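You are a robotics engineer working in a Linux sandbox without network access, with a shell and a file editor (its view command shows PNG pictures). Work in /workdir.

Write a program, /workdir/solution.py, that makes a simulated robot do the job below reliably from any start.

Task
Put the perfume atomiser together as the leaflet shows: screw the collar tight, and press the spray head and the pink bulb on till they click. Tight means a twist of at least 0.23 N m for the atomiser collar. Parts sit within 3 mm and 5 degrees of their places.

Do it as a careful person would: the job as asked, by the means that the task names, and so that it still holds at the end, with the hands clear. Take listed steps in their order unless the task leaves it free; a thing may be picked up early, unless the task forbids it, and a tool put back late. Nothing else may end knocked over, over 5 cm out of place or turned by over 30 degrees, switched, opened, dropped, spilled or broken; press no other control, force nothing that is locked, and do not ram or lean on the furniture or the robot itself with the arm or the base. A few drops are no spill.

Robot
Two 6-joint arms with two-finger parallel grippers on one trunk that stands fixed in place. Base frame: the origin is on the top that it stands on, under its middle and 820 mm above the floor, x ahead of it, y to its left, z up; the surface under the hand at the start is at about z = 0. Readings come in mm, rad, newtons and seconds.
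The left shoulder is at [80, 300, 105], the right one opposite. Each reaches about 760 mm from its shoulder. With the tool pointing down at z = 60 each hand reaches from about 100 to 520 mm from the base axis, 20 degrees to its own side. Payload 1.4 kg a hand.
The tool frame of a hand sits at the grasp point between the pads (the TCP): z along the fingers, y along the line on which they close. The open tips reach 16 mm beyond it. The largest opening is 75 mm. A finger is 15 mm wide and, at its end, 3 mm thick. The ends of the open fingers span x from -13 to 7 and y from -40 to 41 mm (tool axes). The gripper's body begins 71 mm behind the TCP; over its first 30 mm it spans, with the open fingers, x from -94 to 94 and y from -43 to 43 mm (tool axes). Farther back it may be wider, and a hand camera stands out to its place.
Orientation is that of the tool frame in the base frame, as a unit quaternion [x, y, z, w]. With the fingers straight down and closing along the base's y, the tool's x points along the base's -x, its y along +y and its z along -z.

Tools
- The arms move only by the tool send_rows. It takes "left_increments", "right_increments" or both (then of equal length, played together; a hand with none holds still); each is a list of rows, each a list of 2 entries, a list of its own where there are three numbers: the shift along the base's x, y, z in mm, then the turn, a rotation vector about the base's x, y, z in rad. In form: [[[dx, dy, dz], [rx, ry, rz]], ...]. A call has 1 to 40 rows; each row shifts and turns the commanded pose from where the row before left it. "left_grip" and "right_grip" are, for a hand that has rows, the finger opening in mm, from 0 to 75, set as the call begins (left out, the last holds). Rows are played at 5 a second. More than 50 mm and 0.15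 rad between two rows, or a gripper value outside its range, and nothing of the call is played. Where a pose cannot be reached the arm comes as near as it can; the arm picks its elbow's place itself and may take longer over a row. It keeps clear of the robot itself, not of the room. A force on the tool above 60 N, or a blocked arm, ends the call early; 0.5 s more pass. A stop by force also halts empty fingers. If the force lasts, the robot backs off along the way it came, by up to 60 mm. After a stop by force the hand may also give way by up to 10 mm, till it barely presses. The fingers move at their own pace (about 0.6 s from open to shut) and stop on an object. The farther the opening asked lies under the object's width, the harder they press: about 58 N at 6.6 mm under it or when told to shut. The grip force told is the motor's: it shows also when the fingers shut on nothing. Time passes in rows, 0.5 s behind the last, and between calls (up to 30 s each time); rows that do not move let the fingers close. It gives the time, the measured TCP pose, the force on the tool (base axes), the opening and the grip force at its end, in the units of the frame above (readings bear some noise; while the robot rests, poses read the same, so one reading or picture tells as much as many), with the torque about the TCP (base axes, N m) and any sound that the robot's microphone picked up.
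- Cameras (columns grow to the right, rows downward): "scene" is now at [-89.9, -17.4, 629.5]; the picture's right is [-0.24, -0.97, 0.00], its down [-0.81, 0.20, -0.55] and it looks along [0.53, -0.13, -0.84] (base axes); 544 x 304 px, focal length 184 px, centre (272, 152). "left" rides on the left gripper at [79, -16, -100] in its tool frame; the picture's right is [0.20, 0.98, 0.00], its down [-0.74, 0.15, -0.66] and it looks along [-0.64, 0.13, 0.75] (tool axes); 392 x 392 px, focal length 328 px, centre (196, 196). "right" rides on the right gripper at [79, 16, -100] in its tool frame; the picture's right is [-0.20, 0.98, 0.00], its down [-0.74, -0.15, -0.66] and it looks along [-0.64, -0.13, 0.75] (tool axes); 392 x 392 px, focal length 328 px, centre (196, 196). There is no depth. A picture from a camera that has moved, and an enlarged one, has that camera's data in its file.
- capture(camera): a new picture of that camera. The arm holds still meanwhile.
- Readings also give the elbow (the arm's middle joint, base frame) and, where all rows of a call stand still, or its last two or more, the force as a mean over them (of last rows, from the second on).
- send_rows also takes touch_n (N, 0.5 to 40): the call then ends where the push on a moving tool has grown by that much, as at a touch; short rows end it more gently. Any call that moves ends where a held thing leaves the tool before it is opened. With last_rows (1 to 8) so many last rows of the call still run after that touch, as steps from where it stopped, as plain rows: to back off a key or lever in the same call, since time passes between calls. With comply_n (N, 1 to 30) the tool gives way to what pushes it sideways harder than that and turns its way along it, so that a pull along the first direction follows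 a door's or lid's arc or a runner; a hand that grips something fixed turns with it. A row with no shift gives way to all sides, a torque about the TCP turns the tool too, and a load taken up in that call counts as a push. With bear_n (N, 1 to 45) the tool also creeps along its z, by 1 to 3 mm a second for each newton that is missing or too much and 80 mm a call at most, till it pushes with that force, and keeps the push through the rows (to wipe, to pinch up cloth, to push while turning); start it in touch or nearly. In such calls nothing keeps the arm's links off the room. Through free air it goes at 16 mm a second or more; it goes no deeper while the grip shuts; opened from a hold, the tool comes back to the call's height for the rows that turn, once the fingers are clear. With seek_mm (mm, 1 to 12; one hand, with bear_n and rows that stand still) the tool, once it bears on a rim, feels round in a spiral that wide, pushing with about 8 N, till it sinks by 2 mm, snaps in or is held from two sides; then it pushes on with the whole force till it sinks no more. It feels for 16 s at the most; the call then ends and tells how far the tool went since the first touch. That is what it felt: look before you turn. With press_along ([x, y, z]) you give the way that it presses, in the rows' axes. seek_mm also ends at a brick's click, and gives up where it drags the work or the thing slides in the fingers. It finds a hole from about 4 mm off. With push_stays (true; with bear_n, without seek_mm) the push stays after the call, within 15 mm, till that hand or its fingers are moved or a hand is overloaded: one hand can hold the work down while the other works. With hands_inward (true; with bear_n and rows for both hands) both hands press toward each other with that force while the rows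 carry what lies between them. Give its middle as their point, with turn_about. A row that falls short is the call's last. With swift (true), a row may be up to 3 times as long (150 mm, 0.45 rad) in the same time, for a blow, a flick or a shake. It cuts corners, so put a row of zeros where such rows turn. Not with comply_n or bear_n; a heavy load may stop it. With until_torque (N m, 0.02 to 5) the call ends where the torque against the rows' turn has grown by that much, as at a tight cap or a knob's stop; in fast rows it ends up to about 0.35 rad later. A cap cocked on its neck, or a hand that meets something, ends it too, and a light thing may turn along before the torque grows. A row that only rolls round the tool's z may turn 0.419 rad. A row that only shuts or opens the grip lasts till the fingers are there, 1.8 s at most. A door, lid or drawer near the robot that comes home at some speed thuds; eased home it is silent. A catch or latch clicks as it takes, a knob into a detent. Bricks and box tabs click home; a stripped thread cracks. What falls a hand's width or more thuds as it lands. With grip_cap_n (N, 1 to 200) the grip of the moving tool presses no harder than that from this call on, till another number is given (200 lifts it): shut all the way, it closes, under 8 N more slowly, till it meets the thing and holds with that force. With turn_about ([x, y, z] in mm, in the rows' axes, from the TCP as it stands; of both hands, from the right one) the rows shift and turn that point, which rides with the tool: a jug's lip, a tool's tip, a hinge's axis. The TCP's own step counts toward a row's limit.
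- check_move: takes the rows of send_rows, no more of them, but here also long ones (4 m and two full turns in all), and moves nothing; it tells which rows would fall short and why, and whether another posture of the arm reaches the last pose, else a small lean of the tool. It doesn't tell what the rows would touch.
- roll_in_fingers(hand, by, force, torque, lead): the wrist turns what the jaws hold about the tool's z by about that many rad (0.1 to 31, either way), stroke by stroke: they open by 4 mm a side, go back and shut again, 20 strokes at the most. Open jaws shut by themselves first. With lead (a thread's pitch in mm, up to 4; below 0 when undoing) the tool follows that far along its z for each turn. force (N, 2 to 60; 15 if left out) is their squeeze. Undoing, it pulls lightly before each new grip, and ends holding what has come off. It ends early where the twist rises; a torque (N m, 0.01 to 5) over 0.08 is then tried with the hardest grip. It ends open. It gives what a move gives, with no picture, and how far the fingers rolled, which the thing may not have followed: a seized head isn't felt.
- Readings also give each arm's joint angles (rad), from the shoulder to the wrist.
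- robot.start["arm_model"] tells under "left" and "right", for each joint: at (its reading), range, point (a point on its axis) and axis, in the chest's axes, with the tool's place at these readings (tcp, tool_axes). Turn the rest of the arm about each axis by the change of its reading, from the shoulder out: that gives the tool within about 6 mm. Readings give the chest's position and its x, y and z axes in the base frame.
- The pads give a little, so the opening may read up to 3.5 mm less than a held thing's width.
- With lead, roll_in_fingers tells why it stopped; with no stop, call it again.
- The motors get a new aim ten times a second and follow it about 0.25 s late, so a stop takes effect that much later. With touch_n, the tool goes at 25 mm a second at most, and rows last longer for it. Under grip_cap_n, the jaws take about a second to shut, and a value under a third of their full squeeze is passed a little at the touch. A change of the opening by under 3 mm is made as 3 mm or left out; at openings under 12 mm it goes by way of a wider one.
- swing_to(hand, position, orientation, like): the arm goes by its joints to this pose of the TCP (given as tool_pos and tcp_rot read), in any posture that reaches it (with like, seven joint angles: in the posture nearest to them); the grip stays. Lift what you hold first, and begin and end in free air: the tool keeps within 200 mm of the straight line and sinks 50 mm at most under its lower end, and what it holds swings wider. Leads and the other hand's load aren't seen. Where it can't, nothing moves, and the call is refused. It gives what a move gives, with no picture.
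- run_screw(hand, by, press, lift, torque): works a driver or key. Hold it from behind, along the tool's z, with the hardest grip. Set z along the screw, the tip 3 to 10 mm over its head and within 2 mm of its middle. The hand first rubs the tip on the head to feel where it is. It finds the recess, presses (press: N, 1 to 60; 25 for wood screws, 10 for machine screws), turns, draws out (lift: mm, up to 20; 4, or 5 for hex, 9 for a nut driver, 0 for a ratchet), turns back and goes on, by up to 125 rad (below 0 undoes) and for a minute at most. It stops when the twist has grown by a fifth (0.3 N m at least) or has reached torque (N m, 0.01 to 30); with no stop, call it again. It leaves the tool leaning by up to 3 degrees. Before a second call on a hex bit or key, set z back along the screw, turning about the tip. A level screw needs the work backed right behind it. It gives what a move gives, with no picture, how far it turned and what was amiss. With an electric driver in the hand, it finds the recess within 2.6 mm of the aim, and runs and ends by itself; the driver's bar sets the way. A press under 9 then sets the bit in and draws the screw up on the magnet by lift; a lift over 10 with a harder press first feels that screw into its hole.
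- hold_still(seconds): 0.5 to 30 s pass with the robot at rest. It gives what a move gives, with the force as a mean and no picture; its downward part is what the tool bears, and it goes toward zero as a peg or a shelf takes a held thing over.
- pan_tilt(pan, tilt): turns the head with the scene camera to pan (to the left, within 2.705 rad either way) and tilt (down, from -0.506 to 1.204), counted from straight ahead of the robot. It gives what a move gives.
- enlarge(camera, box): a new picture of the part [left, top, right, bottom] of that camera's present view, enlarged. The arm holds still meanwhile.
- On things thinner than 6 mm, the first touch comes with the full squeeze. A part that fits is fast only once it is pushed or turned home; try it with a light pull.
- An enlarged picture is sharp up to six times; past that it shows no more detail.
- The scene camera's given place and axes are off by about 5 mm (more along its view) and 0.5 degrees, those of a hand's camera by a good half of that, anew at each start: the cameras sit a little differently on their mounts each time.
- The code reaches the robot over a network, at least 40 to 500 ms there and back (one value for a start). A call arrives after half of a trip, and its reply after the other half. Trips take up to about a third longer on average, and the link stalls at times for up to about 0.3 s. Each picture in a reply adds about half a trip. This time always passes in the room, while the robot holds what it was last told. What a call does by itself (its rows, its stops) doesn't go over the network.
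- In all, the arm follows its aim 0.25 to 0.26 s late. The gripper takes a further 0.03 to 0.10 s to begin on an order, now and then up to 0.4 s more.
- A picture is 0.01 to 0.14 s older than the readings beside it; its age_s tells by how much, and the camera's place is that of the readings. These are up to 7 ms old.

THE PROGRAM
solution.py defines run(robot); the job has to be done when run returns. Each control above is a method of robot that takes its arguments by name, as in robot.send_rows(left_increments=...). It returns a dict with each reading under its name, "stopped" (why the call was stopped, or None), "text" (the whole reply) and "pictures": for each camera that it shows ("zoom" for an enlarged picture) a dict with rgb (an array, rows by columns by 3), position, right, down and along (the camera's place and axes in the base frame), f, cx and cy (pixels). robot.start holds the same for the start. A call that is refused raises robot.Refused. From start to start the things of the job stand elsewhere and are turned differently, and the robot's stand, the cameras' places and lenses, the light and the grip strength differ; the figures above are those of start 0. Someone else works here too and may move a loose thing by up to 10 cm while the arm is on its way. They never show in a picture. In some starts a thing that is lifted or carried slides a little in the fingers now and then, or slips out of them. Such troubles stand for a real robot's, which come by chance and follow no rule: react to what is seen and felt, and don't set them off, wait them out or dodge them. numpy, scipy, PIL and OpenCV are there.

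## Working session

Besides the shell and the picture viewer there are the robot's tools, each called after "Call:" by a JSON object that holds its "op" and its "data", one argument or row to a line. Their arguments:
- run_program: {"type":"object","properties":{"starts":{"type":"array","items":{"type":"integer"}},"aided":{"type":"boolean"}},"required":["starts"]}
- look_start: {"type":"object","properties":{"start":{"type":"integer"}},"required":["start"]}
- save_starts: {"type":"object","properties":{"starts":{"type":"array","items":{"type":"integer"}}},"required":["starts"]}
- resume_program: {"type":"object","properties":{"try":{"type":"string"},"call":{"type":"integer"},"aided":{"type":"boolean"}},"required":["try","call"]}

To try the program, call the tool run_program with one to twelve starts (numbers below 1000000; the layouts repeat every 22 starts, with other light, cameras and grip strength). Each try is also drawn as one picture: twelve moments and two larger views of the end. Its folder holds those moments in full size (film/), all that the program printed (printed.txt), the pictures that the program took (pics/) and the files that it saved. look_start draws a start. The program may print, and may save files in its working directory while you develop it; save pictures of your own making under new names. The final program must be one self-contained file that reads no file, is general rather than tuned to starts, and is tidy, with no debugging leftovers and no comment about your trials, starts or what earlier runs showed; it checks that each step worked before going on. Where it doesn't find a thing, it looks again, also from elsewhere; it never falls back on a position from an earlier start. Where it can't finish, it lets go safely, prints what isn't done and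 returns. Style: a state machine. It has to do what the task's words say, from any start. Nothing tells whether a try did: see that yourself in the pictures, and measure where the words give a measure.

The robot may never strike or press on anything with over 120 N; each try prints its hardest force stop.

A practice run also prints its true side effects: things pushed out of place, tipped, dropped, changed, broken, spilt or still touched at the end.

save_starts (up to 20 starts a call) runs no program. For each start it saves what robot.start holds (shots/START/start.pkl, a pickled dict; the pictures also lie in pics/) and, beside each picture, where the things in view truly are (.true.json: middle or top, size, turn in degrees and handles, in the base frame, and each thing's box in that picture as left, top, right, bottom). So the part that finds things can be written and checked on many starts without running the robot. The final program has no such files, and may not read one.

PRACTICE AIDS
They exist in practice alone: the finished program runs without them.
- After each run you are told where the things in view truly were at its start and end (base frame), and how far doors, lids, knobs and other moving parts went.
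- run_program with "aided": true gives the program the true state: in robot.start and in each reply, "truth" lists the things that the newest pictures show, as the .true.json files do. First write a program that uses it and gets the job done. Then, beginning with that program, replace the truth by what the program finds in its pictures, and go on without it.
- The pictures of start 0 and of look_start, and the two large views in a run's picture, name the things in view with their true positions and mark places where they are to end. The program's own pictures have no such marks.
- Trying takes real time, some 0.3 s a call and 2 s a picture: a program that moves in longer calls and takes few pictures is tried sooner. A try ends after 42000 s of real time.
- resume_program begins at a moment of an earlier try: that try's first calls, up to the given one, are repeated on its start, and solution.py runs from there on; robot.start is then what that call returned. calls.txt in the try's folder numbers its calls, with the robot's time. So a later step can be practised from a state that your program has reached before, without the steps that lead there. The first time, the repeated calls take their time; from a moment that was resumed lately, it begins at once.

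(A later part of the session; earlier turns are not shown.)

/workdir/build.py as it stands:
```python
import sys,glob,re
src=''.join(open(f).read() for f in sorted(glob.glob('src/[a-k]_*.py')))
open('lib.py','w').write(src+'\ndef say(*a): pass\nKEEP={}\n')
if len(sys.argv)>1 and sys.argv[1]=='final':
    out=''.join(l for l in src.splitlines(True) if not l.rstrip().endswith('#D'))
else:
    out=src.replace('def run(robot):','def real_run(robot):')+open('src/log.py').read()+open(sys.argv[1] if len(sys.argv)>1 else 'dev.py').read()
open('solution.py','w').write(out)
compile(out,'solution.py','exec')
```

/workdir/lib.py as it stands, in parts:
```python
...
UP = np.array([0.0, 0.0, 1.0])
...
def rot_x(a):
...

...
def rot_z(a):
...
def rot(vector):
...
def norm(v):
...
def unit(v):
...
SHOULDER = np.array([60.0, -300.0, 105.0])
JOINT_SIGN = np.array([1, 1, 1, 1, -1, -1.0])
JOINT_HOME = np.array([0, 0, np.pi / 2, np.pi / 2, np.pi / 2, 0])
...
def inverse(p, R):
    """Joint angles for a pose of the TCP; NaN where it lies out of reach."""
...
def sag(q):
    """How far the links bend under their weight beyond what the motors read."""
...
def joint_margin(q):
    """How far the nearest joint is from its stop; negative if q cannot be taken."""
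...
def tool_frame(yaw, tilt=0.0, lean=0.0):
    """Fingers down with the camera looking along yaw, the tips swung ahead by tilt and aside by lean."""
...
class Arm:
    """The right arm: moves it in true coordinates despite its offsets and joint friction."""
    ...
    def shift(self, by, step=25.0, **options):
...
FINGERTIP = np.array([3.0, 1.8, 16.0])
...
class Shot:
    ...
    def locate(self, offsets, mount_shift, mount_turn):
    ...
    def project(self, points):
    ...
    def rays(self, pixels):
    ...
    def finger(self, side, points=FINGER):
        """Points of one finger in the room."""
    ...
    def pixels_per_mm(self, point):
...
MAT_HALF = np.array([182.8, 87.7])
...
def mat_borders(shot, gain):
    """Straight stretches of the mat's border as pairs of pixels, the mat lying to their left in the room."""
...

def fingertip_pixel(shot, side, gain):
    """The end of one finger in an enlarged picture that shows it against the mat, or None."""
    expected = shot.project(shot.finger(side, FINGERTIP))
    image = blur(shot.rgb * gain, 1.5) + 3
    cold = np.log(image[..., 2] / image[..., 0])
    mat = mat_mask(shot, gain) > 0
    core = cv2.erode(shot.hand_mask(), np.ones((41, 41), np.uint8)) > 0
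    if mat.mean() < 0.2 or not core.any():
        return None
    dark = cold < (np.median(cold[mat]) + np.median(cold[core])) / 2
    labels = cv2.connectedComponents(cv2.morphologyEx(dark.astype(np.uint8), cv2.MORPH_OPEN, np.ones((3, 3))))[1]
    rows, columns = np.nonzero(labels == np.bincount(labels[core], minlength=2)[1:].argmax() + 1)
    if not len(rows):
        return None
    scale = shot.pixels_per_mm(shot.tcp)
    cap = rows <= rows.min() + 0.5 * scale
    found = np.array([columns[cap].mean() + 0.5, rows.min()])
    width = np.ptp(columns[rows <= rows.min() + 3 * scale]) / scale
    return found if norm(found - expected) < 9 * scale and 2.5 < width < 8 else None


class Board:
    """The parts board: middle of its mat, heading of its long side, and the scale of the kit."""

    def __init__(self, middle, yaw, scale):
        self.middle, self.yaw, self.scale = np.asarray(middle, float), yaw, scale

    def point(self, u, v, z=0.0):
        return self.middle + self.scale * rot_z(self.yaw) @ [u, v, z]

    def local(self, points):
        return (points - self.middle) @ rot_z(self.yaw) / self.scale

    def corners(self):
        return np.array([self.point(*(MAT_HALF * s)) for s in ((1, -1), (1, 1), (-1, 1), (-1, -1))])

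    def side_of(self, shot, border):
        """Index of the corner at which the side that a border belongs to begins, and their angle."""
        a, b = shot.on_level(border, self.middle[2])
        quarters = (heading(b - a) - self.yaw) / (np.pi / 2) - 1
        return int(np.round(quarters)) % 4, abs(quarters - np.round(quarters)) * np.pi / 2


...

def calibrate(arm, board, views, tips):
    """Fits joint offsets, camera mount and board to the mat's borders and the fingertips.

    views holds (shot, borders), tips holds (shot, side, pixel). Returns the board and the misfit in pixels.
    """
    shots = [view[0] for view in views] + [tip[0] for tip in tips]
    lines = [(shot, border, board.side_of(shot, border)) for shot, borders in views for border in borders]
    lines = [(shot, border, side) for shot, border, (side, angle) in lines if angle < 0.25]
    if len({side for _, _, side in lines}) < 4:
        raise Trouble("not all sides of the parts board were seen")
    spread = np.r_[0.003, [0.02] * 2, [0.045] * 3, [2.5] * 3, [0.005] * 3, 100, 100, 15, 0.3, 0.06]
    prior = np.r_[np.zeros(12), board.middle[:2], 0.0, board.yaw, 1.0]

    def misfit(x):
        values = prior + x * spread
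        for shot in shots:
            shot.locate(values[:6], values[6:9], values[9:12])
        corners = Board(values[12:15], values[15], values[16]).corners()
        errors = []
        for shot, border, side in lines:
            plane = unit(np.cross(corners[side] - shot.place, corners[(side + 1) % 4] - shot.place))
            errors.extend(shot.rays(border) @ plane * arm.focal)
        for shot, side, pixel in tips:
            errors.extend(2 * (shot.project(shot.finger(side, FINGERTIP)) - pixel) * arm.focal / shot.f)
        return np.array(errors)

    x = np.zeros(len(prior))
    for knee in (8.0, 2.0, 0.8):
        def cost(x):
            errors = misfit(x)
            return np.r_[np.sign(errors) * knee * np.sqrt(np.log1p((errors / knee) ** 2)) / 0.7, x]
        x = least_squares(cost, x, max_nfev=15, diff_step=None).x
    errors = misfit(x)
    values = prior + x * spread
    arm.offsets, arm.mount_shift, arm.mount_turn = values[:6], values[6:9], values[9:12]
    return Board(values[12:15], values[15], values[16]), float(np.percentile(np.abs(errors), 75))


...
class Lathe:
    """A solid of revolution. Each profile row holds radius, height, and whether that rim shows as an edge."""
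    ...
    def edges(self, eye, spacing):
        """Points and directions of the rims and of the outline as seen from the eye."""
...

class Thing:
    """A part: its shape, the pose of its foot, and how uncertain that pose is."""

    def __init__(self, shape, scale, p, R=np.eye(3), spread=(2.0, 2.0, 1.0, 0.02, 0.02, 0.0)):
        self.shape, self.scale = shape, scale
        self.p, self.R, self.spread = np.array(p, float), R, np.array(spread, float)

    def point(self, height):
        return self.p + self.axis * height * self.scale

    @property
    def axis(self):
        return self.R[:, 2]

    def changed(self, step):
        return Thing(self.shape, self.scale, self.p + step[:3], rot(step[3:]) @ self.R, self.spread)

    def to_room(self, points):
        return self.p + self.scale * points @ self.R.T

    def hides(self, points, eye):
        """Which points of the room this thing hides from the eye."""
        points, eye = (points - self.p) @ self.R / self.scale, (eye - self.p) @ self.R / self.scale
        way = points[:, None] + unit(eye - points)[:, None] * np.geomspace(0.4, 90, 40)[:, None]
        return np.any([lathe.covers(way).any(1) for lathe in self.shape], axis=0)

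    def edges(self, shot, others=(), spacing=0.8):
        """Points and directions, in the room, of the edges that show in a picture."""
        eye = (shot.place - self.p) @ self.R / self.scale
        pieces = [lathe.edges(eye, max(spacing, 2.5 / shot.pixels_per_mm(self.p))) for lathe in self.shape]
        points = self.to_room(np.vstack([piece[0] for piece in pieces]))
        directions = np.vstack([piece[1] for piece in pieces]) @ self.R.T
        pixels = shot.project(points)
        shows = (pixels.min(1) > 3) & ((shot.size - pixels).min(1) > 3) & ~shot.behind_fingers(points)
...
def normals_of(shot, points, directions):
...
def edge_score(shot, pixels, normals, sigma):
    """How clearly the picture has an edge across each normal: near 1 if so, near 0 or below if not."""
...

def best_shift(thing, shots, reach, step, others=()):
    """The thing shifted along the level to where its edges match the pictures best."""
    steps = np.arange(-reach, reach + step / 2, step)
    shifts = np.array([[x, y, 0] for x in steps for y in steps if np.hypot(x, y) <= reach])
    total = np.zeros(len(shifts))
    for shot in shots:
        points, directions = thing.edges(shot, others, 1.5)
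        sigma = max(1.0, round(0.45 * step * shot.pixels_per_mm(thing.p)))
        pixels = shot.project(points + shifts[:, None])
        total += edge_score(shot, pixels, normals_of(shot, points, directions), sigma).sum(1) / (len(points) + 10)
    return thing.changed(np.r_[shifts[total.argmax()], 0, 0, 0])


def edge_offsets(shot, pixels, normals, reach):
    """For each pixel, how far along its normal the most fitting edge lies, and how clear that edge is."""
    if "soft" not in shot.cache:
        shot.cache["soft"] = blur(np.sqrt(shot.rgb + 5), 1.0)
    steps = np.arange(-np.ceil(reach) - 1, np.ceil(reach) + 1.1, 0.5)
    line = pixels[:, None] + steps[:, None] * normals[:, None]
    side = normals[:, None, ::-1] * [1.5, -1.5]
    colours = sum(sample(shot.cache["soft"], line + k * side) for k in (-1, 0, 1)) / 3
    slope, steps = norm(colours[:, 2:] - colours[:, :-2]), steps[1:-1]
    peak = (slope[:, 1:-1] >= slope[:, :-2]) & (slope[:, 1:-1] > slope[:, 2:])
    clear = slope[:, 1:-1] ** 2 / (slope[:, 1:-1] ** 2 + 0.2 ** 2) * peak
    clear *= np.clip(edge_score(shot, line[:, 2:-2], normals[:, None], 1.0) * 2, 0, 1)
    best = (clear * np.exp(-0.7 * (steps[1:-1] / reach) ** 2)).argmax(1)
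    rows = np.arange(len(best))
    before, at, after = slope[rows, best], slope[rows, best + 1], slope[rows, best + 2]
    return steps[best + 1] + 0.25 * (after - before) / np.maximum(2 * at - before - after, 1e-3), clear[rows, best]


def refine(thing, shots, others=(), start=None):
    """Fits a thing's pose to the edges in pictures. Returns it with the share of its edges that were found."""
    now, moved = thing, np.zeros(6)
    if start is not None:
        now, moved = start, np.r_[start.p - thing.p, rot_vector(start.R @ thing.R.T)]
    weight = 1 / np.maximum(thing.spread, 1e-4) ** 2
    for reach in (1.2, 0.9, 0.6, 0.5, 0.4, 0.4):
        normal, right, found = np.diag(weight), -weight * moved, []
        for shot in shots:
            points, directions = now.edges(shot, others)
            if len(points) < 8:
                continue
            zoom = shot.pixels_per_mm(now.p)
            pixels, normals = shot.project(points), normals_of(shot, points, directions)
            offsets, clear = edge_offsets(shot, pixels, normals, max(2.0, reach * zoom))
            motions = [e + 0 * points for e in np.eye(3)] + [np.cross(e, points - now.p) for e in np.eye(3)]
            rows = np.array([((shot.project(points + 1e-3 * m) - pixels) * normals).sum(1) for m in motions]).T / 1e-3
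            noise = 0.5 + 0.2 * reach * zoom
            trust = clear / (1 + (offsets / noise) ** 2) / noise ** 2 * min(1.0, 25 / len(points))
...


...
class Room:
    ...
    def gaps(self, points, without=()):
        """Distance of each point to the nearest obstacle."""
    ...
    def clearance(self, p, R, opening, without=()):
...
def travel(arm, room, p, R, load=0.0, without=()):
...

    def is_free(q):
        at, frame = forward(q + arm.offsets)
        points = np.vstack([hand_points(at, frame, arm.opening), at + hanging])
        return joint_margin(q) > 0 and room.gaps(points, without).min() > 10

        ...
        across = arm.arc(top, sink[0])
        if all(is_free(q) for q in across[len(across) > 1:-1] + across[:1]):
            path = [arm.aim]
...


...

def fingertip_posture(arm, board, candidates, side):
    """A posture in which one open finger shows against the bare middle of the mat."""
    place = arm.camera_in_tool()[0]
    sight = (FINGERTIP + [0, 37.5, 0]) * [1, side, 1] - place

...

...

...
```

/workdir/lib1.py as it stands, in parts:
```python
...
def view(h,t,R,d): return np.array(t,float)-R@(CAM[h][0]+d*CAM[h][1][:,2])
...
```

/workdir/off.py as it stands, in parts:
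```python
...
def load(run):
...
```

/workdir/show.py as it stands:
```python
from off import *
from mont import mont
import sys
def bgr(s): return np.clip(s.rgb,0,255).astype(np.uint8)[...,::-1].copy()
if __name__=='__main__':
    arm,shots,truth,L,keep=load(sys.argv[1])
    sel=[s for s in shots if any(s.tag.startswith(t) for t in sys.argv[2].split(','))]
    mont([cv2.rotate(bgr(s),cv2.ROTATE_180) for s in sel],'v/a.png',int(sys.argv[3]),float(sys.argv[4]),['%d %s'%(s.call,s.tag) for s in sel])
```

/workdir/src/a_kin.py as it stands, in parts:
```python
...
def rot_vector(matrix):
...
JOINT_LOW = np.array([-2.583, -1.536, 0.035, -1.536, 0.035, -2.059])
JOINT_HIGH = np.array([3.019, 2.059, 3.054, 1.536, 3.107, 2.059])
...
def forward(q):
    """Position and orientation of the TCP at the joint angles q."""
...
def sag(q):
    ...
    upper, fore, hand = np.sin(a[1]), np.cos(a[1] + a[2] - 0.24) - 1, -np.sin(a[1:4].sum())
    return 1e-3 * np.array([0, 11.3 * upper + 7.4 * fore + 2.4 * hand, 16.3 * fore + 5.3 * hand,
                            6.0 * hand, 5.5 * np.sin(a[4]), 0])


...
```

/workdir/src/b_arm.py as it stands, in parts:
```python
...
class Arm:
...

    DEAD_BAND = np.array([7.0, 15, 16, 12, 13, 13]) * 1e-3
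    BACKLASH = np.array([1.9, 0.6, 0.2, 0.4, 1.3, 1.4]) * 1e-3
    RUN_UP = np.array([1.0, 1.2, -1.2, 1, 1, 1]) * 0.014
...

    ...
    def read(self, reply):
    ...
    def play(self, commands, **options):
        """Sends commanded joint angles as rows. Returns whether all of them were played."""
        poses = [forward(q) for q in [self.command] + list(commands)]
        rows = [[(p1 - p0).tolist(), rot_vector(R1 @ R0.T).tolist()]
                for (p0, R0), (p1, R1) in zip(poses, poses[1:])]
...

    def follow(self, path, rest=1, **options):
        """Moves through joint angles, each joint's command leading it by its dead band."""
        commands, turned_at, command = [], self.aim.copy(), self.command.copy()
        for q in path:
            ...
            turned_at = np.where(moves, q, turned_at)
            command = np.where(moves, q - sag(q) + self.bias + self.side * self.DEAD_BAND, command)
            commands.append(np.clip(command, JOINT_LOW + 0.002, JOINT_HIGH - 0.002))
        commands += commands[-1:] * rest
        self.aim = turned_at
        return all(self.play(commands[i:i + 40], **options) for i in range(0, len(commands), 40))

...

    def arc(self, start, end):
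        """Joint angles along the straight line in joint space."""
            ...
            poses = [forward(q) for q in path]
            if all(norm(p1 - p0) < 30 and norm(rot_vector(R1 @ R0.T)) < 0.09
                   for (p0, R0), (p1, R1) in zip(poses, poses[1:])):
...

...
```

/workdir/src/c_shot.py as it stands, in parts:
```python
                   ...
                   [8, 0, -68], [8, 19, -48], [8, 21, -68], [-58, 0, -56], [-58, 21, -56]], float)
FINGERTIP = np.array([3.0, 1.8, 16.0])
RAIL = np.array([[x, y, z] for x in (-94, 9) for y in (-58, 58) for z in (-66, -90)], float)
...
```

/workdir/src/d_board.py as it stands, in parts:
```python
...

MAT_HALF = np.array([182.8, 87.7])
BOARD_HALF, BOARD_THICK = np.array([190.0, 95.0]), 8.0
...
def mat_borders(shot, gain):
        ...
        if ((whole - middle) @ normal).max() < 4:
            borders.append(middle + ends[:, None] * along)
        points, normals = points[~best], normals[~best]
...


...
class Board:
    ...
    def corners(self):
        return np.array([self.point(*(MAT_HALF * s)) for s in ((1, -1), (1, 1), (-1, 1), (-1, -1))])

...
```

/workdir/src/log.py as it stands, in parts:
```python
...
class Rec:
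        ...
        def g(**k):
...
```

View /workdir/v/head.png

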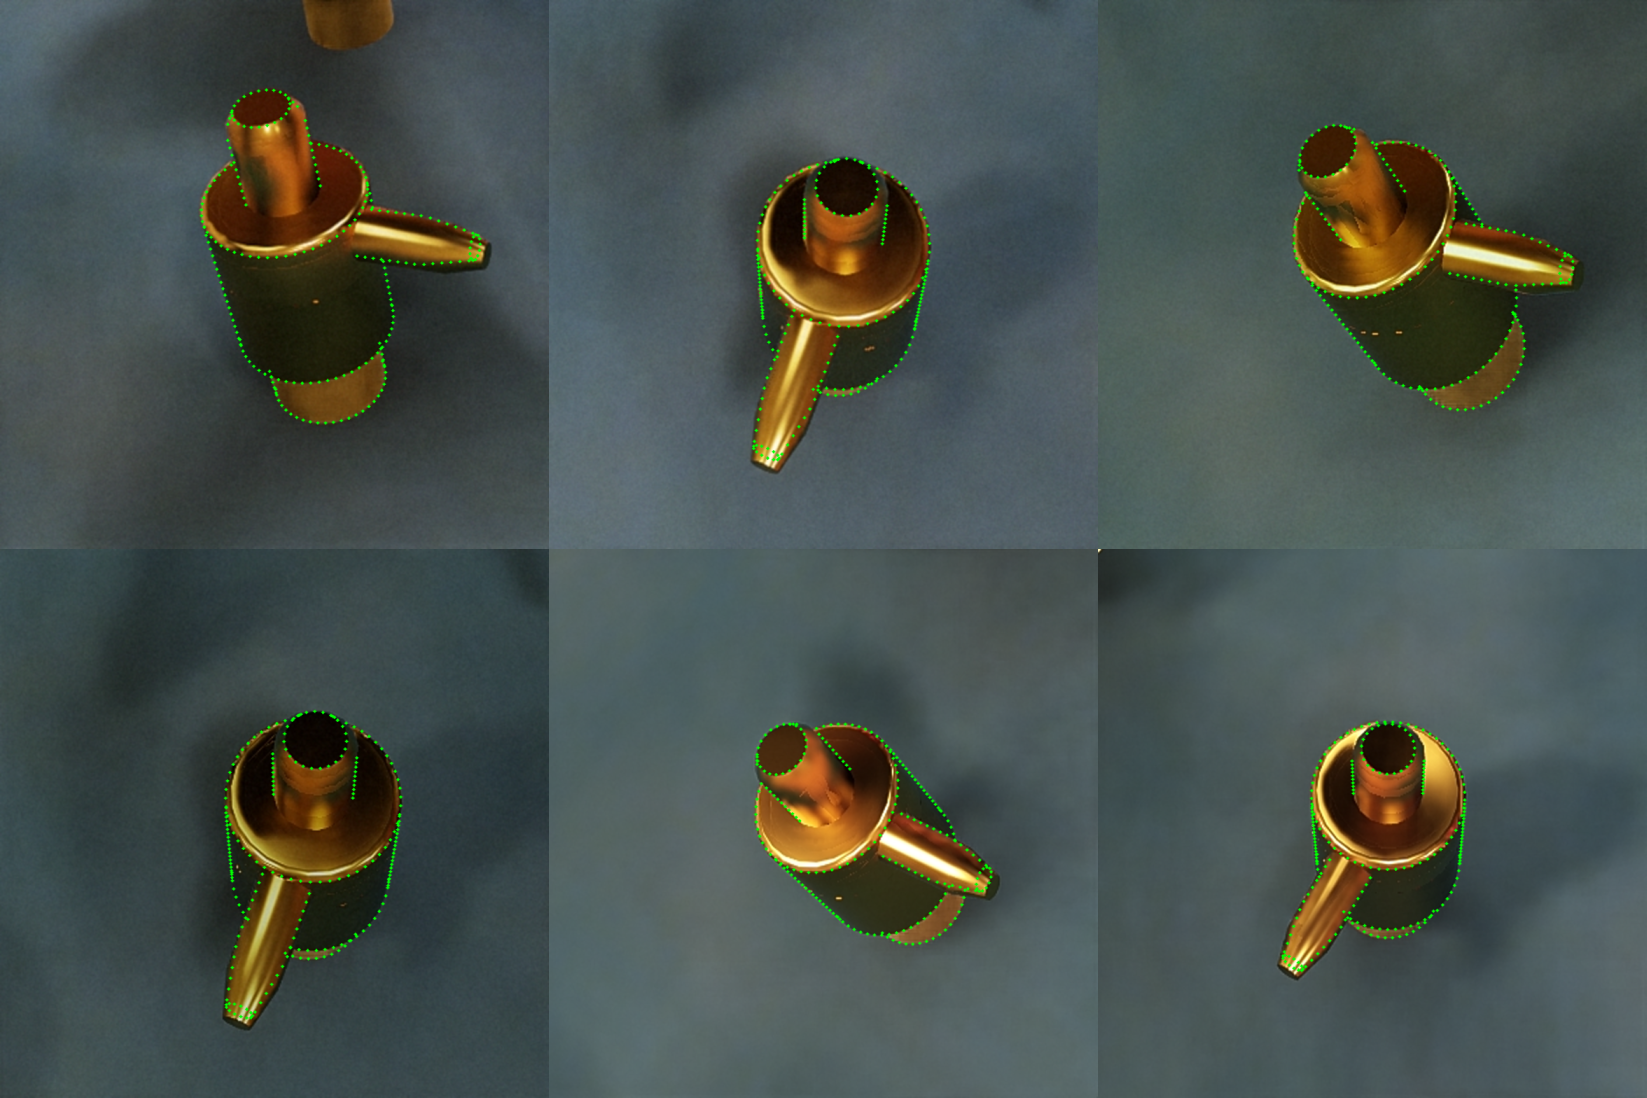

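```bash
cd /workdir && cat > src/f_kit.py <<'E'


# --------------------------------------------------------------------- kit

NECK_TOP, FLANGE_TOP, STEM_TOP, TUBE_END = 78.8, 2.0, 26.0, -58.0
RING_TOP, COLLAR_TOP, HEAD_DECK, SPIGOT_TOP, BULB_MIDDLE, BULB_TOP = 4.0, 19.1, 19.2, 31.2, 32.3, 54.8
SHAPES = {
    "flacon": [Lathe([(9.4, 61.8, 1), (9.4, NECK_TOP, 1)], holes=[(6.1, NECK_TOP)])],
    "tube": [Lathe([(8.95, 0, 1), (8.95, FLANGE_TOP, 1), (3.97, FLANGE_TOP + 0.01, 0), (3.97, 23, 0),
                    (2.9, STEM_TOP, 1)])],
    "ring": [Lathe([(9.0, 0, 1), (9.0, RING_TOP, 1)], holes=[(4.5, RING_TOP)])],
    "collar": [Lathe([(16.1, 0, 1), (16.1, COLLAR_TOP, 1)], holes=[(4.7, COLLAR_TOP)])],
    "head": [Lathe([(8.9, 0, 1), (8.9, HEAD_DECK, 1), (4.0, HEAD_DECK + 0.01, 0), (4.0, 29, 0), (2.9, SPIGOT_TOP, 1)]),
             Lathe([(2.5, 7, 0), (2.5, 16, 0), (1.3, 22.2, 0)], (0, 0, 16.3), rot_x(np.pi / 2 - 0.03))],
    "bulb": [Lathe([(8.05, 0, 1), (8.05, 12, 0)]),
             Lathe([(19.2 * np.cos(t), BULB_MIDDLE + 22.3 * np.sin(t), 0) for t in np.linspace(-1.2, 1.43, 16)],
                   holes=[(2.45, 54.5)])],
}
PEDESTAL = Lathe([(6.6, -10, 1), (6.6, 0, 0)])
STANDS = {
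    "tube": ((-85.0, 25.0, 62.5), [Lathe([(10.95, -62.5, 1), (10.95, 0, 1)])]),
    "ring": ((-85.0, -30.0, 10.0), [PEDESTAL, Lathe([(3.85, 0, 0), (3.85, 6.4, 0), (2.8, 9, 1)])]),
    "head": ((80.0, -31.5, 10.0), [PEDESTAL]),
    "bulb": ((148.0, -5.0, 10.0), [PEDESTAL]),
}
E
python3 build.py && cat > study5.py <<'E'
from off import *
import sys
runs=sys.argv[1:]; D=[]
names=['tube','ring','head','bulb']; REF=dict(tube=5,ring=3,head=15,bulb=30)
def feats(q):
    a=JOINT_SIGN*(q-JOINT_HOME); return np.array([np.sin(a[1]),np.cos(a[1]+a[2]-.24)-1,-np.sin(a[1:4].sum()),np.sin(a[4])])
for run in runs:
    arm,shots,truth,L,keep=load(run); c=keep['cal']; board=Board(*c[3:6]); gain=c[6]
    for s in shots: s.locate(*c[:3]); s.ft=feats(s.motors)
    lines=[(s,b,board.side_of(s,b)) for s in shots if s.tag=='survey' for b in mat_borders(s,gain)]
    lines=[(s,b,k) for s,b,(k,a) in lines if a<.1]
    sight=[];tips=[]
    for s in shots:
        if s.tag in names[:3]:
            t=Thing(SHAPES[s.tag]+STANDS[s.tag][1],board.scale,board.point(*STANDS[s.tag][0]),rot_z(board.yaw),(5,5,5,1e-4,1e-4,0))
            t1,fr=refine(t,[s],start=best_shift(t,[s],5,.4)); p=t1.point(REF[s.tag])
            if fr>.55: sight.append((s,s.tag,s.project(p),norm(p-s.place)/board.scale))
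        if s.tag.startswith('tip'):
            sd=int(s.tag[3:]); px=fingertip_pixel(s,sd,gain)
            if px is not None and sd not in [t[1] for t in tips]: tips.append((s,sd,px))
    board.true=truth['atomiser parts board']['size'][0]/380
    D.append((arm,shots,board,lines,sight,tips))
spread=np.r_[0.003,[0.02]*2,[0.06]*3,[2.]*2,3.5,[0.005]*3,100,100,15,0.3,0.06,[1e-3]*6,.3]
G0=dict(H0=5,H1=5,edge=1,tu=2,tv=2,ru=2,rv=2,hu=2,hv=2,z=1,size=.01,**{'tip%d'%k:4 for k in range(5)},**{'b%d'%k:.002 for k in range(6)},s2a=.01,s2b=.01,s2c=.01,s3b=.01,s3c=.01,s4=.01,s5=.01)
GN=list(G0);GS=np.array(list(G0.values()),float);NP=len(spread)
def mis(d,x,g,sp):
    arm,shots,board,lines,sight,tips=d; G=dict(zip(GN,g))
    v=np.r_[np.zeros(12),board.middle,board.yaw,board.true,np.zeros(7)]+x*sp
    bl=np.array([G['b%d'%k] for k in range(6)])+v[17:23]
    for s in {id(e[0]):e[0] for e in lines+sight+tips}.values():
        f=s.ft; sg=np.array([0,G['s2a']*f[0]+G['s2b']*f[1]+G['s2c']*f[2],G['s3b']*f[1]+G['s3c']*f[2],G['s4']*f[2],G['s5']*f[3],0])
        s.locate(v[:6]+sg+v[23]*sag(s.motors)-bl*s.side,v[6:9],v[9:12])
    H=MAT_HALF+g[:2]
    B=Board(v[12:15],v[15],v[16]); C=np.array([B.point(*(H*k)) for k in((1,-1),(1,1),(-1,1),(-1,-1))])
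    e=[];e2=[];e3=[];e4=[]
    for s,b,k in lines:
        pl=unit(np.cross(C[k]-s.place,C[(k+1)%4]-s.place)); e.extend(s.rays(b)@pl*arm.focal+G['edge'])
    for s,n,px,dist in sight:
        p=B.point(*(np.array(STANDS[n][0])+[G[n[0]+'u'],G[n[0]+'v'],REF[n]+G['z']]))
        e2.extend((s.project(p)-px)*arm.focal/s.f); e3.append(100*(norm(p-s.place)/B.scale/dist-1+G['size']))
    for s,sd,px in tips:
        tp=FINGERTIP+([G['tip0'],G['tip1'],G['tip2']] if sd>0 else [G['tip3'],G['tip4'],G['tip2']])
        e4.extend((s.project(s.finger(sd,tp))-px)*arm.focal/s.f)
    return np.r_[e,e2,e3,e4],v,(e,e2,e3,e4)
def solve(free,per=(),fix=True):
    sp=spread.copy()
    if 'b' not in per: sp[17:23]=1e-7
    if 's' not in per: sp[23]=1e-7
    if fix: sp[16]=.001
    m=np.array([any(n.startswith(f) for f in free) for n in GN]); X=np.zeros((len(D),NP)); G=np.zeros(len(GN))
    for it in range(10):
        knee=[8,8,3,1.5][it] if it<4 else .8
        A=[];B=[]
        for i,d in enumerate(D):
            e=mis(d,X[i],G*GS,sp)[0]; w=1/np.sqrt(1+(e/knee)**2)/.4
            J=np.zeros((len(e),X.size+len(G)))
            for k in range(NP):
                y=X[i].copy();y[k]+=1e-3; J[:,i*NP+k]=(mis(d,y,G*GS,sp)[0]-e)/1e-3
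            for k in np.nonzero(m)[0]:
                y=G.copy();y[k]+=1e-3; J[:,X.size+k]=(mis(d,X[i],y*GS,sp)[0]-e)/1e-3
            A.append(J*w[:,None]);B.append(e*w)
        A=np.vstack(A);B=np.concatenate(B);z=np.r_[X.ravel(),G]
        Hs=A.T@A+np.eye(len(z)); z=z-np.linalg.solve(Hs,A.T@B+z); X=z[:X.size].reshape(X.shape);G=z[X.size:]
    E=[mis(d,X[i],G*GS,sp) for i,d in enumerate(D)]; e=np.abs(np.concatenate([a[0] for a in E]))
    sd=np.sqrt(np.diag(np.linalg.inv(Hs)))[X.size:]*GS
    print(per,'cost %.1f'%(.5*(.64*np.log1p((e/.8)**2)/.16).sum()+.5*z@z),'rms-ish',[round(1.48*np.median(np.abs(np.concatenate([a[2][k] for a in E]))),2) for k in range(4)],' '.join('%s=%.4g(%.1g)'%(n,a,b) for n,a,b,k in zip(GN,G*GS,sd,m) if k))
    for a,d in zip(E,D): print('    mount',a[1][6:9],'ds %.3f'%(a[1][16]-d[2].true),'bl',a[1][17:23]*1e3 if 'b' in per else '','sag %.2f'%a[1][23],len(d[4]))
base=['H','edge','t','r','h','z','size']
solve(base); solve(base+['b','s']); solve(base+['b','s'],'bs')
E
time python3 study5.py 012_start{1,3,5,4,14,17}
```

```text
() cost 251.3 rms-ish [np.float64(0.42), np.float64(0.48), np.float64(0.38), np.float64(0.38)] H0=1.017(0.2) H1=0.5028(0.2) edge=0.3314(0.1) tu=0.8706(0.2) tv=0.1307(0.2) ru=0.4346(0.2) rv=0.08585(0.2) hu=0.8348(0.1) hv=-0.01964(0.2) z=0.6498(0.3) size=0.001522(0.002) tip0=1.243(2) tip1=0.8576(0.5) tip2=1.483(2) tip3=0.9987(2) tip4=0.539(1)
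    mount [ 0.16 -1.41  1.98] ds 0.000 bl  sag -0.00 9
    mount [ 1.2   2.82 -2.39] ds 0.000 bl  sag 0.00 9
    mount [-0.04  0.76 -7.74] ds -0.000 bl  sag -0.00 9
    mount [-3.8   0.39 -2.1 ] ds -0.001 bl  sag 0.00 0
    mount [-1.43  0.82 -4.11] ds -0.001 bl  sag -0.00 0
    mount [-1.6   0.39  2.25] ds 0.000 bl  sag -0.00 0
() cost 217.6 rms-ish [np.float64(0.33), np.float64(0.37), np.float64(0.39), np.float64(0.37)] H0=1.924(0.3) H1=1.26(0.2) edge=0.8235(0.2) tu=0.2234(0.2) tv=0.3446(0.2) ru=-0.2164(0.2) rv=0.1914(0.2) hu=0.7631(0.2) hv=0.3215(0.2) z=0.9557(0.4) size=-0.003164(0.002) tip0=1.37(2) tip1=0.9749(0.5) tip2=1.938(3) tip3=1.118(2) tip4=0.7205(1) b0=0.0005743(0.0002) b1=-0.001163(0.0003) b2=-0.0001751(0.0001) b3=7.962e-05(0.0001) b4=0.0001706(0.0002) b5=-0.0005145(0.0004) s2a=-0.0105(0.002) s2b=-0.003265(0.008) s2c=-0.002179(0.004) s3b=-0.0002504(0.005) s3c=0.001151(0.003) s4=-0.004649(0.002) s5=0.002864(0.002)
    mount [ 0.04 -1.63  1.67] ds 0.000 bl  sag 0.00 9
    mount [ 1.13  2.43 -2.66] ds 0.000 bl  sag 0.00 9
    mount [-0.18  0.46 -7.95] ds -0.000 bl  sag -0.00 9
    mount [-3.49  0.15 -1.55] ds -0.001 bl  sag 0.00 0
    mount [-1.31  0.68 -3.79] ds -0.001 bl  sag -0.00 0
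    mount [-1.61  0.29  2.07] ds 0.000 bl  sag -0.00 0
bs cost 204.0 rms-ish [np.float64(0.31), np.float64(0.34), np.float64(0.37), np.float64(0.34)] H0=1.834(0.3) H1=1.131(0.2) edge=0.7184(0.2) tu=0.2467(0.2) tv=0.1756(0.2) ru=-0.1434(0.2) rv=-0.03324(0.2) hu=0.7572(0.2) hv=0.09834(0.3) z=0.9224(0.4) size=-0.002939(0.002) tip0=1.481(2) tip1=0.9465(0.5) tip2=1.923(3) tip3=1.17(2) tip4=0.72(1) b0=0.000594(0.0004) b1=-0.0009263(0.0005) b2=-0.0002399(0.0004) b3=-9.922e-05(0.0004) b4=0.0002219(0.0005) b5=-0.0007399(0.0006) s2a=-0.009779(0.003) s2b=-0.003416(0.008) s2c=-0.00286(0.004) s3b=-0.0004926(0.005) s3c=0.002193(0.004) s4=-0.004717(0.003) s5=0.002689(0.002)
    mount [-0.03 -1.7   1.81] ds -0.000 bl [-0.24 -1.06  0.18  0.35  0.05  0.12] sag 0.06 9
    mount [ 1.11  2.34 -2.48] ds 0.000 bl [ 0.   -0.2   0.08  0.26 -0.03  0.49] sag 0.03 9
    mount [-0.21  0.37 -7.97] ds 0.000 bl [ 0.12  0.32  0.32  0.45 -0.34 -1.  ] sag -0.19 9
    mount [-3.3  -0.06 -1.26] ds -0.001 bl [-0.31  0.05 -0.97 -0.98  0.17  0.01] sag 0.03 0
    mount [-1.16  0.59 -3.5 ] ds -0.000 bl [ 0.49  0.45 -0.13  0.03  0.8  -0.17] sag -0.10 0
    mount [-1.59  0.05  1.93] ds 0.000 bl [ 0.08  0.21  0.46 -0.13 -0.61  0.36] sag 0.03 0
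real	0m21.860s
user	0m24.687s
sys	0m0.448s
```

```bash
cd /workdir && python3 - <<'E'
s=open('src/a_kin.py').read()
s=s.replace('''[0, 11.3 * upper + 7.4 * fore + 2.4 * hand, 16.3 * fore + 5.3 * hand,
                            6.0 * hand, 5.5 * np.sin(a[4]), 0]''','''[0, 2 * upper + 5 * fore + hand, 16 * fore + 6.5 * hand, 2.5 * hand, 8 * np.sin(a[4]), 0]''')
open('src/a_kin.py','w').write(s)
s=open('src/b_arm.py').read()
s=s.replace('[1.9, 0.6, 0.2, 0.4, 1.3, 1.4]','[2.4, 0, 0, 0.3, 1.5, 0.9]')
s=s.replace('''        poses = [forward(q) for q in [self.command] + list(commands)]
''','''        poses = [forward(q) for q in [self.command] + commands]
''')
s=s.replace('''            command = np.where(moves, q - sag(q) + self.bias + self.side * self.DEAD_BAND, command)
            commands.append(np.clip(command, JOINT_LOW + 0.002, JOINT_HIGH - 0.002))
        commands += commands[-1:] * rest
''','''            ahead = np.where(moves, q - sag(q) + self.bias + self.side * self.DEAD_BAND, commands[-1])
            commands += self.arc(commands[-1], np.clip(ahead, JOINT_LOW + 0.002, JOINT_HIGH - 0.002), 1.55)
        commands = commands[1:] + commands[-1:] * rest
''')
s=s.replace("commands, turned_at, command = [], self.aim.copy(), self.command.copy()","commands, turned_at = [self.command], self.aim.copy()")
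s=s.replace("def arc(self, start, end):","def arc(self, start, end, stride=1.0):").replace("norm(p1 - p0) < 30 and norm(rot_vector(R1 @ R0.T)) < 0.09","norm(p1 - p0) < 30 * stride and norm(rot_vector(R1 @ R0.T)) < 0.09 * stride")
open('src/b_arm.py','w').write(s)
s=open('src/c_shot.py').read()
s=s.replace("FINGERTIP = np.array([3.0, 1.8, 16.0])","FINGERTIP = np.array([4.3, 2.65, 17.9])")
open('src/c_shot.py','w').write(s)
s=open('src/d_board.py').read()
s=s.replace('MAT_HALF = np.array([182.8, 87.7])','MAT_HALF = np.array([184.6, 88.85])')
s=s.replace("borders.append(middle + ends[:, None] * along)","borders.append(middle + 0.75 * normal + ends[:, None] * along)")
s=s.replace("self.point(*(MAT_HALF * s))","self.point(*(MAT_HALF * s), -0.9)")
open('src/d_board.py','w').write(s)
s=open('src/f_kit.py').read()
s=s.replace("(-85.0, 25.0, 62.5)","(-84.8, 25.2, 62.5)").replace("(80.0, -31.5, 10.0)","(80.75, -31.4, 10.0)").replace("(148.0, -5.0, 10.0)","(148.5, -4.5, 10.0)")
open('src/f_kit.py','w').write(s)
s=open('study5.py').read()
s=s.replace("C=np.array([B.point(*(H*k)) for","C=np.array([B.point(*(H*k),-.9) for")
s=s.replace("return np.r_[e,e2,e3,e4],v","return np.r_[e,e2,e3,np.array(e4)*TW[0]],v").replace("runs=sys.argv[1:];","TW=[1];runs=sys.argv[1:];")
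s=s.replace("len(d[4]))","len(d[4]),'tips mm',np.array(a[2][3])*.42)")
s=s.replace("solve(base); solve(base+['b','s']); solve(base+['b','s'],'bs')","solve(base,fix=False);solve([],fix=False);TW[0]=0;solve([],fix=False)")
open('study5.py','w').write(s)
E
python3 build.py; python3 study5.py 012_start{1,3,5,4,14,17}; python3 show.py 012_start5 tip 5 0.6
```

```text
() cost 210.5 rms-ish [np.float64(0.36), np.float64(0.33), np.float64(0.32), np.float64(0.35)] H0=2.323(0.7) H1=1.047(0.4) edge=0.08522(0.1) tu=-0.8135(0.4) tv=0.3243(0.2) ru=-1.068(0.3) rv=-0.3139(0.2) hu=1.03(0.3) hv=-0.1787(0.2) z=0.9687(0.3) size=-0.01217(0.003) tip0=0.1527(2) tip1=0.0703(0.5) tip2=0.2088(2) tip3=-0.1087(2) tip4=-0.1712(1)
    mount [ 0.06 -1.83  1.84] ds -0.009 bl  sag 0.00 9 tips mm [-0.05  0.1  -0.17 -0.17]
    mount [ 1.11  2.33 -2.45] ds -0.009 bl  sag 0.00 9 tips mm [ 0.2  -0.24  0.24  0.17]
    mount [-0.15  0.36 -7.51] ds -0.011 bl  sag -0.00 9 tips mm [-0.1   0.16  0.11 -0.03]
    mount [-3.55 -0.09 -1.41] ds -0.015 bl  sag 0.00 0 tips mm [-0.07 -0.06]
    mount [-1.35  0.37 -3.72] ds -0.013 bl  sag 0.00 0 tips mm [ 0.03 -0.05]
    mount [-1.67  0.24  2.23] ds -0.008 bl  sag -0.00 0 tips mm [ 0.03  0.05 -0.13  0.03]
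() cost 226.3 rms-ish [np.float64(0.36), np.float64(0.38), np.float64(0.36), np.float64(0.26)] 
    mount [ 0.24 -1.86  2.23] ds 0.000 bl  sag -0.00 9 tips mm [-0.05  0.23 -0.59 -0.14]
    mount [ 1.01  2.29 -2.3 ] ds 0.000 bl  sag -0.00 9 tips mm [ 0.26 -0.12 -0.02  0.09]
    mount [-0.39  0.09 -7.71] ds -0.000 bl  sag -0.00 9 tips mm [-0.07  0.56 -0.01  0.01]
    mount [-3.54  0.18 -1.41] ds -0.002 bl  sag 0.00 0 tips mm [-0.08 -0.01]
    mount [-1.48  0.68 -3.92] ds -0.002 bl  sag 0.00 0 tips mm [ 0.02 -0.03]
    mount [-1.74  0.46  2.11] ds 0.002 bl  sag -0.00 0 tips mm [ 0.04  0.12 -0.24  0.01]
() cost 211.6 rms-ish [np.float64(0.34), np.float64(0.33), np.float64(0.34), np.float64(1.02)] 
    mount [ 0.1  -1.94  2.34] ds 0.000 bl  sag -0.00 9 tips mm [ 0.03  0.35 -0.61 -0.15]
    mount [ 0.74  2.27 -2.02] ds -0.000 bl  sag -0.00 9 tips mm [ 0.47 -0.11  0.01  0.04]
    mount [-0.31 -0.3  -7.66] ds 0.000 bl  sag -0.00 9 tips mm [-0.1   0.87 -0.07  0.27]
    mount [-2.57  0.32 -2.01] ds -0.002 bl  sag 0.00 0 tips mm [-0.81 -0.06]
    mount [-1.87  1.09 -3.82] ds -0.002 bl  sag -0.00 0 tips mm [ 0.31 -0.39]
    mount [-1.23 -0.53  2.34] ds 0.003 bl  sag 0.00 0 tips mm [-0.18  0.77 -0.62  0.53]
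```

View /workdir/v/a.png

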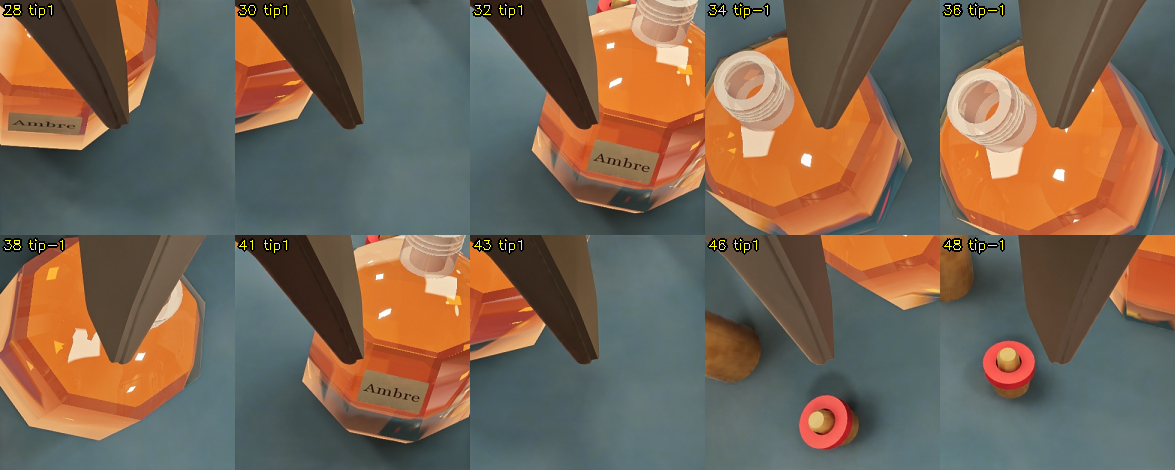

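```bash
cd /workdir && python3 - <<'E'
import re
s=open('src/d_board.py').read()
s=s[:s.index('def fingertip_pixel')]+s[s.index('class Board:'):]
s=s.replace('''def calibrate(arm, board, views, tips):
    """Fits joint offsets, camera mount and board to the mat's borders and the fingertips.

    views holds (shot, borders), tips holds (shot, side, pixel). Returns the board and the misfit in pixels.
    """
    shots = [view[0] for view in views] + [tip[0] for tip in tips]''','''def calibrate(arm, board, views, marks):
    """Fits joint offsets, camera mount and board to the mat's borders and to the stands on it.

    views holds (shot, borders); marks holds (shot, point on the board, its pixel, its distance in kit units).
    Returns the board and the misfit in pixels.
    """
    shots = [view[0] for view in views] + [mark[0] for mark in marks]''')
s=s.replace('''        corners = Board(values[12:15], values[15], values[16]).corners()
''','''        trial = Board(values[12:15], values[15], values[16])
        corners = trial.corners()
''')
s=s.replace('''        for shot, side, pixel in tips:
            errors.extend(2 * (shot.project(shot.finger(side, FINGERTIP)) - pixel) * arm.focal / shot.f)
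''','''        for shot, local, pixel, distance in marks:
            point = trial.point(*local)
            errors.extend((shot.project(point) - pixel) * arm.focal / shot.f)
            errors.append(100 * (norm(point - shot.place) / trial.scale / distance - 1))
''')
s=s.replace("/ 0.7, x]","/ 0.4, x]").replace(", diff_step=None","")
s=s.replace("[0.02] * 2, [0.045] * 3, [2.5] * 3,","[0.015] * 2, [0.05] * 3, 2, 2, 4,")
open('src/d_board.py','w').write(s)
s=open('src/c_shot.py').read()
s=re.sub(r"FINGERTIP = .*\n","",s)
open('src/c_shot.py','w').write(s)
s=open('src/h_survey.py').read()
s=s[:s.index('\n\ndef fingertip_posture')]
open('src/h_survey.py','w').write(s)

s=open('src/e_shape.py').read()
a=s.index('class Thing:'); b=s.index('    def to_room')
s=s[:a]+'''class Thing:
    """A part: its shape, the kit's scale, and the pose of its foot."""

    def __init__(self, shape, scale, p, R=np.eye(3)):
        self.shape, self.scale, self.p, self.R = shape, scale, np.array(p, float), R

    @property
    def axis(self):
        return self.R[:, 2]

    def point(self, height):
        return self.p + self.axis * height * self.scale

    def posed(self, p, R=None):
        return Thing(self.shape, self.scale, p, self.R if R is None else R)

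    def changed(self, step):
        return self.posed(self.p + step[:3], rot(step[3:]) @ self.R)

    def leeway(self, shift, turn=0.0, axes=np.eye(3), about=None):
        """The steps of one standard deviation each by which the pose may be off, as columns."""
        lever = np.zeros(3) if about is None else self.p - about
        shifts, turns = axes * np.maximum(shift, 1e-3), axes * np.maximum(turn, 1e-5)
        return np.block([[shifts, np.cross(turns.T, lever).T], [np.zeros((3, 3)), turns]])

'''+s[b:]
a=s.index('def best_shift'); b=s.index('def edge_offsets')
s=s[:a]+'''def grid(reach, step, axes=np.eye(3)[:2]):
    """Shifts that fill a disc."""
    steps = np.arange(-int(reach / step), int(reach / step) + 1) * step
    return np.array([[a, b] for a in steps for b in steps if np.hypot(a, b) <= reach]) @ axes


def shift_scores(thing, shots, shifts, step, others=()):
    """How well the thing's edges match the pictures at each shift."""
    total = np.zeros(len(shifts))
    for shot in shots:
        points, directions = thing.edges(shot, others, 1.5)
        sigma = max(1.0, round(0.45 * step * shot.pixels_per_mm(thing.p)))
        pixels = shot.project(points + shifts[:, None])
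        total += edge_score(shot, pixels, normals_of(shot, points, directions), sigma).sum(1) / (len(points) + 10)
    return total / len(shots)


def best_shift(thing, shots, reach, step=0.4, others=(), axes=np.eye(3)[:2]):
    """The thing shifted to where its edges match the pictures best."""
    shifts = grid(reach, step, axes)
    return thing.posed(thing.p + shifts[shift_scores(thing, shots, shifts, step, others).argmax()])


'''+s[b:]
a=s.index('def refine')
s=s[:a]+'''def refine(thing, leeway, shots, start, others=()):
    """Fits the pose of a thing to the edges in pictures. Returns it with the share of its edges that were found."""
    now = start
    belief = np.linalg.inv(leeway @ leeway.T)
    for reach in (1.2, 0.9, 0.6, 0.5, 0.4, 0.4):
        matrix, pull = belief.copy(), belief @ np.r_[thing.p - now.p, rot_vector(thing.R @ now.R.T)]
        found = []
        for shot in shots:
            points, directions = now.edges(shot, others)
            if len(points) < 8:
                continue
            zoom = shot.pixels_per_mm(now.p)
            pixels, normals = shot.project(points), normals_of(shot, points, directions)
            offsets, clear = edge_offsets(shot, pixels, normals, max(2.0, reach * zoom))
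            motions = [e + 0 * points for e in np.eye(3)] + [np.cross(e, points - now.p) for e in np.eye(3)]
            rows = np.array([((shot.project(points + 1e-3 * m) - pixels) * normals).sum(1) for m in motions]).T / 1e-3
            noise = 0.5 + 0.2 * reach * zoom
            trust = clear / (1 + (offsets / noise) ** 2) / noise ** 2 * min(1.0, 25 / len(points))
            matrix += rows.T @ (rows * trust[:, None])
            pull += rows.T @ (offsets * trust)
            found.append(np.mean((clear > 0.3) & (np.abs(offsets) < 0.7 + 0.2 * zoom)))
        now = now.changed(np.linalg.solve(matrix, pull))
    return now, float(np.mean(found or [0.0]))
'''
s=s.replace('''    def hides(self''','''    def bounds(self):
        """Corners of boxes round the thing."""
        return self.to_room(np.array([lathe.origin + lathe.axes @ [x * lathe.radii.max(), y * lathe.radii.max(), z]
                                      for lathe in self.shape for x, y in ((1, 0), (0, 1), (-1, 0), (0, -1))
                                      for z in lathe.heights[[0, -1]]]))

    def hides(self''')
open('src/e_shape.py','w').write(s)

s=open('src/g_room.py').read()
s=s.replace('''        if all(is_free(q) for q in across[len(across) > 1:-1] + across[:1]):''','''        if min(map(clearance, across)) > min(10, clearance(top) - 1, clearance(sink[0]) - 1):''')
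s=s.replace('''    def is_free(q):''','''    def clearance(q):''').replace('''        return joint_margin(q) > 0 and room.gaps(points, without).min() > 10''','''        return room.gaps(points, without).min()''')
open('src/g_room.py','w').write(s)
E
sed -n '/^def travel/,/^def viewing_pose/p' src/g_room.py; python3 build.py; python3 - <<'E'
from lib import *
np.set_printoptions(precision=2, suppress=True, linewidth=170)
for r,z,tilt,roll in[(230,100,0,0),(280,100,0,0),(320,120,0,0),(280,160,.3,0),(400,85,.3,0),(200,25,0,0),(280,25,0,0),(380,25,0,0),(280,100,0,1.5),(280,130,.2,0)]:
    p=SHOULDER*[1,1,0]+[r,0,z];R=tool_frame(roll,tilt);q=inverse(p,R)
    print(r,z,tilt,roll,q,'down 10:',(inverse(p-10*UP,R)-q)*1e3,'runup',forward(q-Arm.RUN_UP*1.5)[0]-p)
E
```

```text
def travel(arm, room, p, R, load=0.0, without=()):
    """Goes up, across and down to a pose, with what hangs `load` below the TCP passing over everything."""
    p0, R0 = arm.aimed_pose
    goal = arm.joints_for(p, R)
    if joint_margin(goal) < 0:
        raise Trouble("a pose is out of reach")
    hanging = np.array([[x, y, -load] for x, y in ((0, 0), (14, 0), (-14, 0), (0, 14), (0, -14))])

    def upright(a, b, frame):
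        count = int(np.ceil(norm(b - a) / 22))
        return [nearest_reachable(arm, a + (b - a) * (i + 1) / count, frame) for i in range(count)]

    def clearance(q):
        at, frame = forward(q + arm.offsets)
        points = np.vstack([hand_points(at, frame, arm.opening), at + hanging])
        return room.gaps(points, without).min()

    for height in np.arange(min(p0[2], p[2]), 330, 12.0):
        rise = upright(p0, np.r_[p0[:2], max(height, p0[2])], R0)
        sink = upright(p, np.r_[p[:2], max(height, p[2])], R)[::-1] + [goal]
        top = (rise or [arm.aim])[-1]
        if np.isnan(top).any() or np.isnan(sink[0]).any():
            break
        across = arm.arc(top, sink[0])
        if min(map(clearance, across)) > min(10, clearance(top) - 1, clearance(sink[0]) - 1):
            path = [arm.aim]
            for q in rise + across + sink[1:]:
                path += arm.arc(path[-1], q)
            return arm.run(path[1:])
    raise Trouble("no free way for the hand")


def viewing_pose(arm, target, R, distance, row=0.0):
230 100 0 0 [0.   0.01 1.91 1.22 1.57 0.  ] down 10: [  0.     5.09  34.83 -39.92   0.     0.  ] runup [-1.58 -2.23 -0.85]
280 100 0 0 [0.   0.2  1.7  1.24 1.57 0.  ] down 10: [  0.     4.26  34.73 -38.99   0.     0.  ] runup [-1.48 -3.28  0.4 ]
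320 120 0 0 [0.   0.36 1.42 1.36 1.57 0.  ] down 10: [  0.    -0.45  40.26 -39.81   0.     0.  ] runup [-1.22 -4.13  1.38]
280 160 0.3 0 [ 0.   -0.07  1.75  1.17  1.57  0.  ] down 10: [  0.    -4.4   43.98 -39.58   0.     0.  ] runup [-1.55 -3.28  0.12]
400 85 0.3 0 [0.   0.39 1.51 0.94 1.57 0.  ] down 10: [  0.     4.17  34.03 -38.2    0.     0.  ] runup [-1.13 -5.81  3.12]
200 25 0 0 [ 0.   -0.02  2.26  0.91  1.57  0.  ] down 10: [  0.    18.21  26.01 -44.22   0.     0.  ] runup [-1.57 -1.6  -1.09]
280 25 0 0 [0.   0.27 1.93 0.95 1.57 0.  ] down 10: [  0.    14.94  23.51 -38.45   0.     0.  ] runup [-1.38 -3.28  0.83]
380 25 0 0 [0.   0.64 1.38 1.12 1.57 0.  ] down 10: [  0.     9.22  25.52 -34.74   0.     0.  ] runup [-0.36 -5.4   3.04]
280 100 0 1.5 [ 0.15  0.06  1.86  1.22  1.57 -1.35] down 10: [  0.     5.    34.67 -39.67   0.     0.  ] runup [-1.17 -2.69 -0.69]
280 130 0.2 0 [0.   0.01 1.78 1.15 1.57 0.  ] down 10: [  0.    -0.04  39.69 -39.65   0.     0.  ] runup [-1.53 -3.28  0.17]
```

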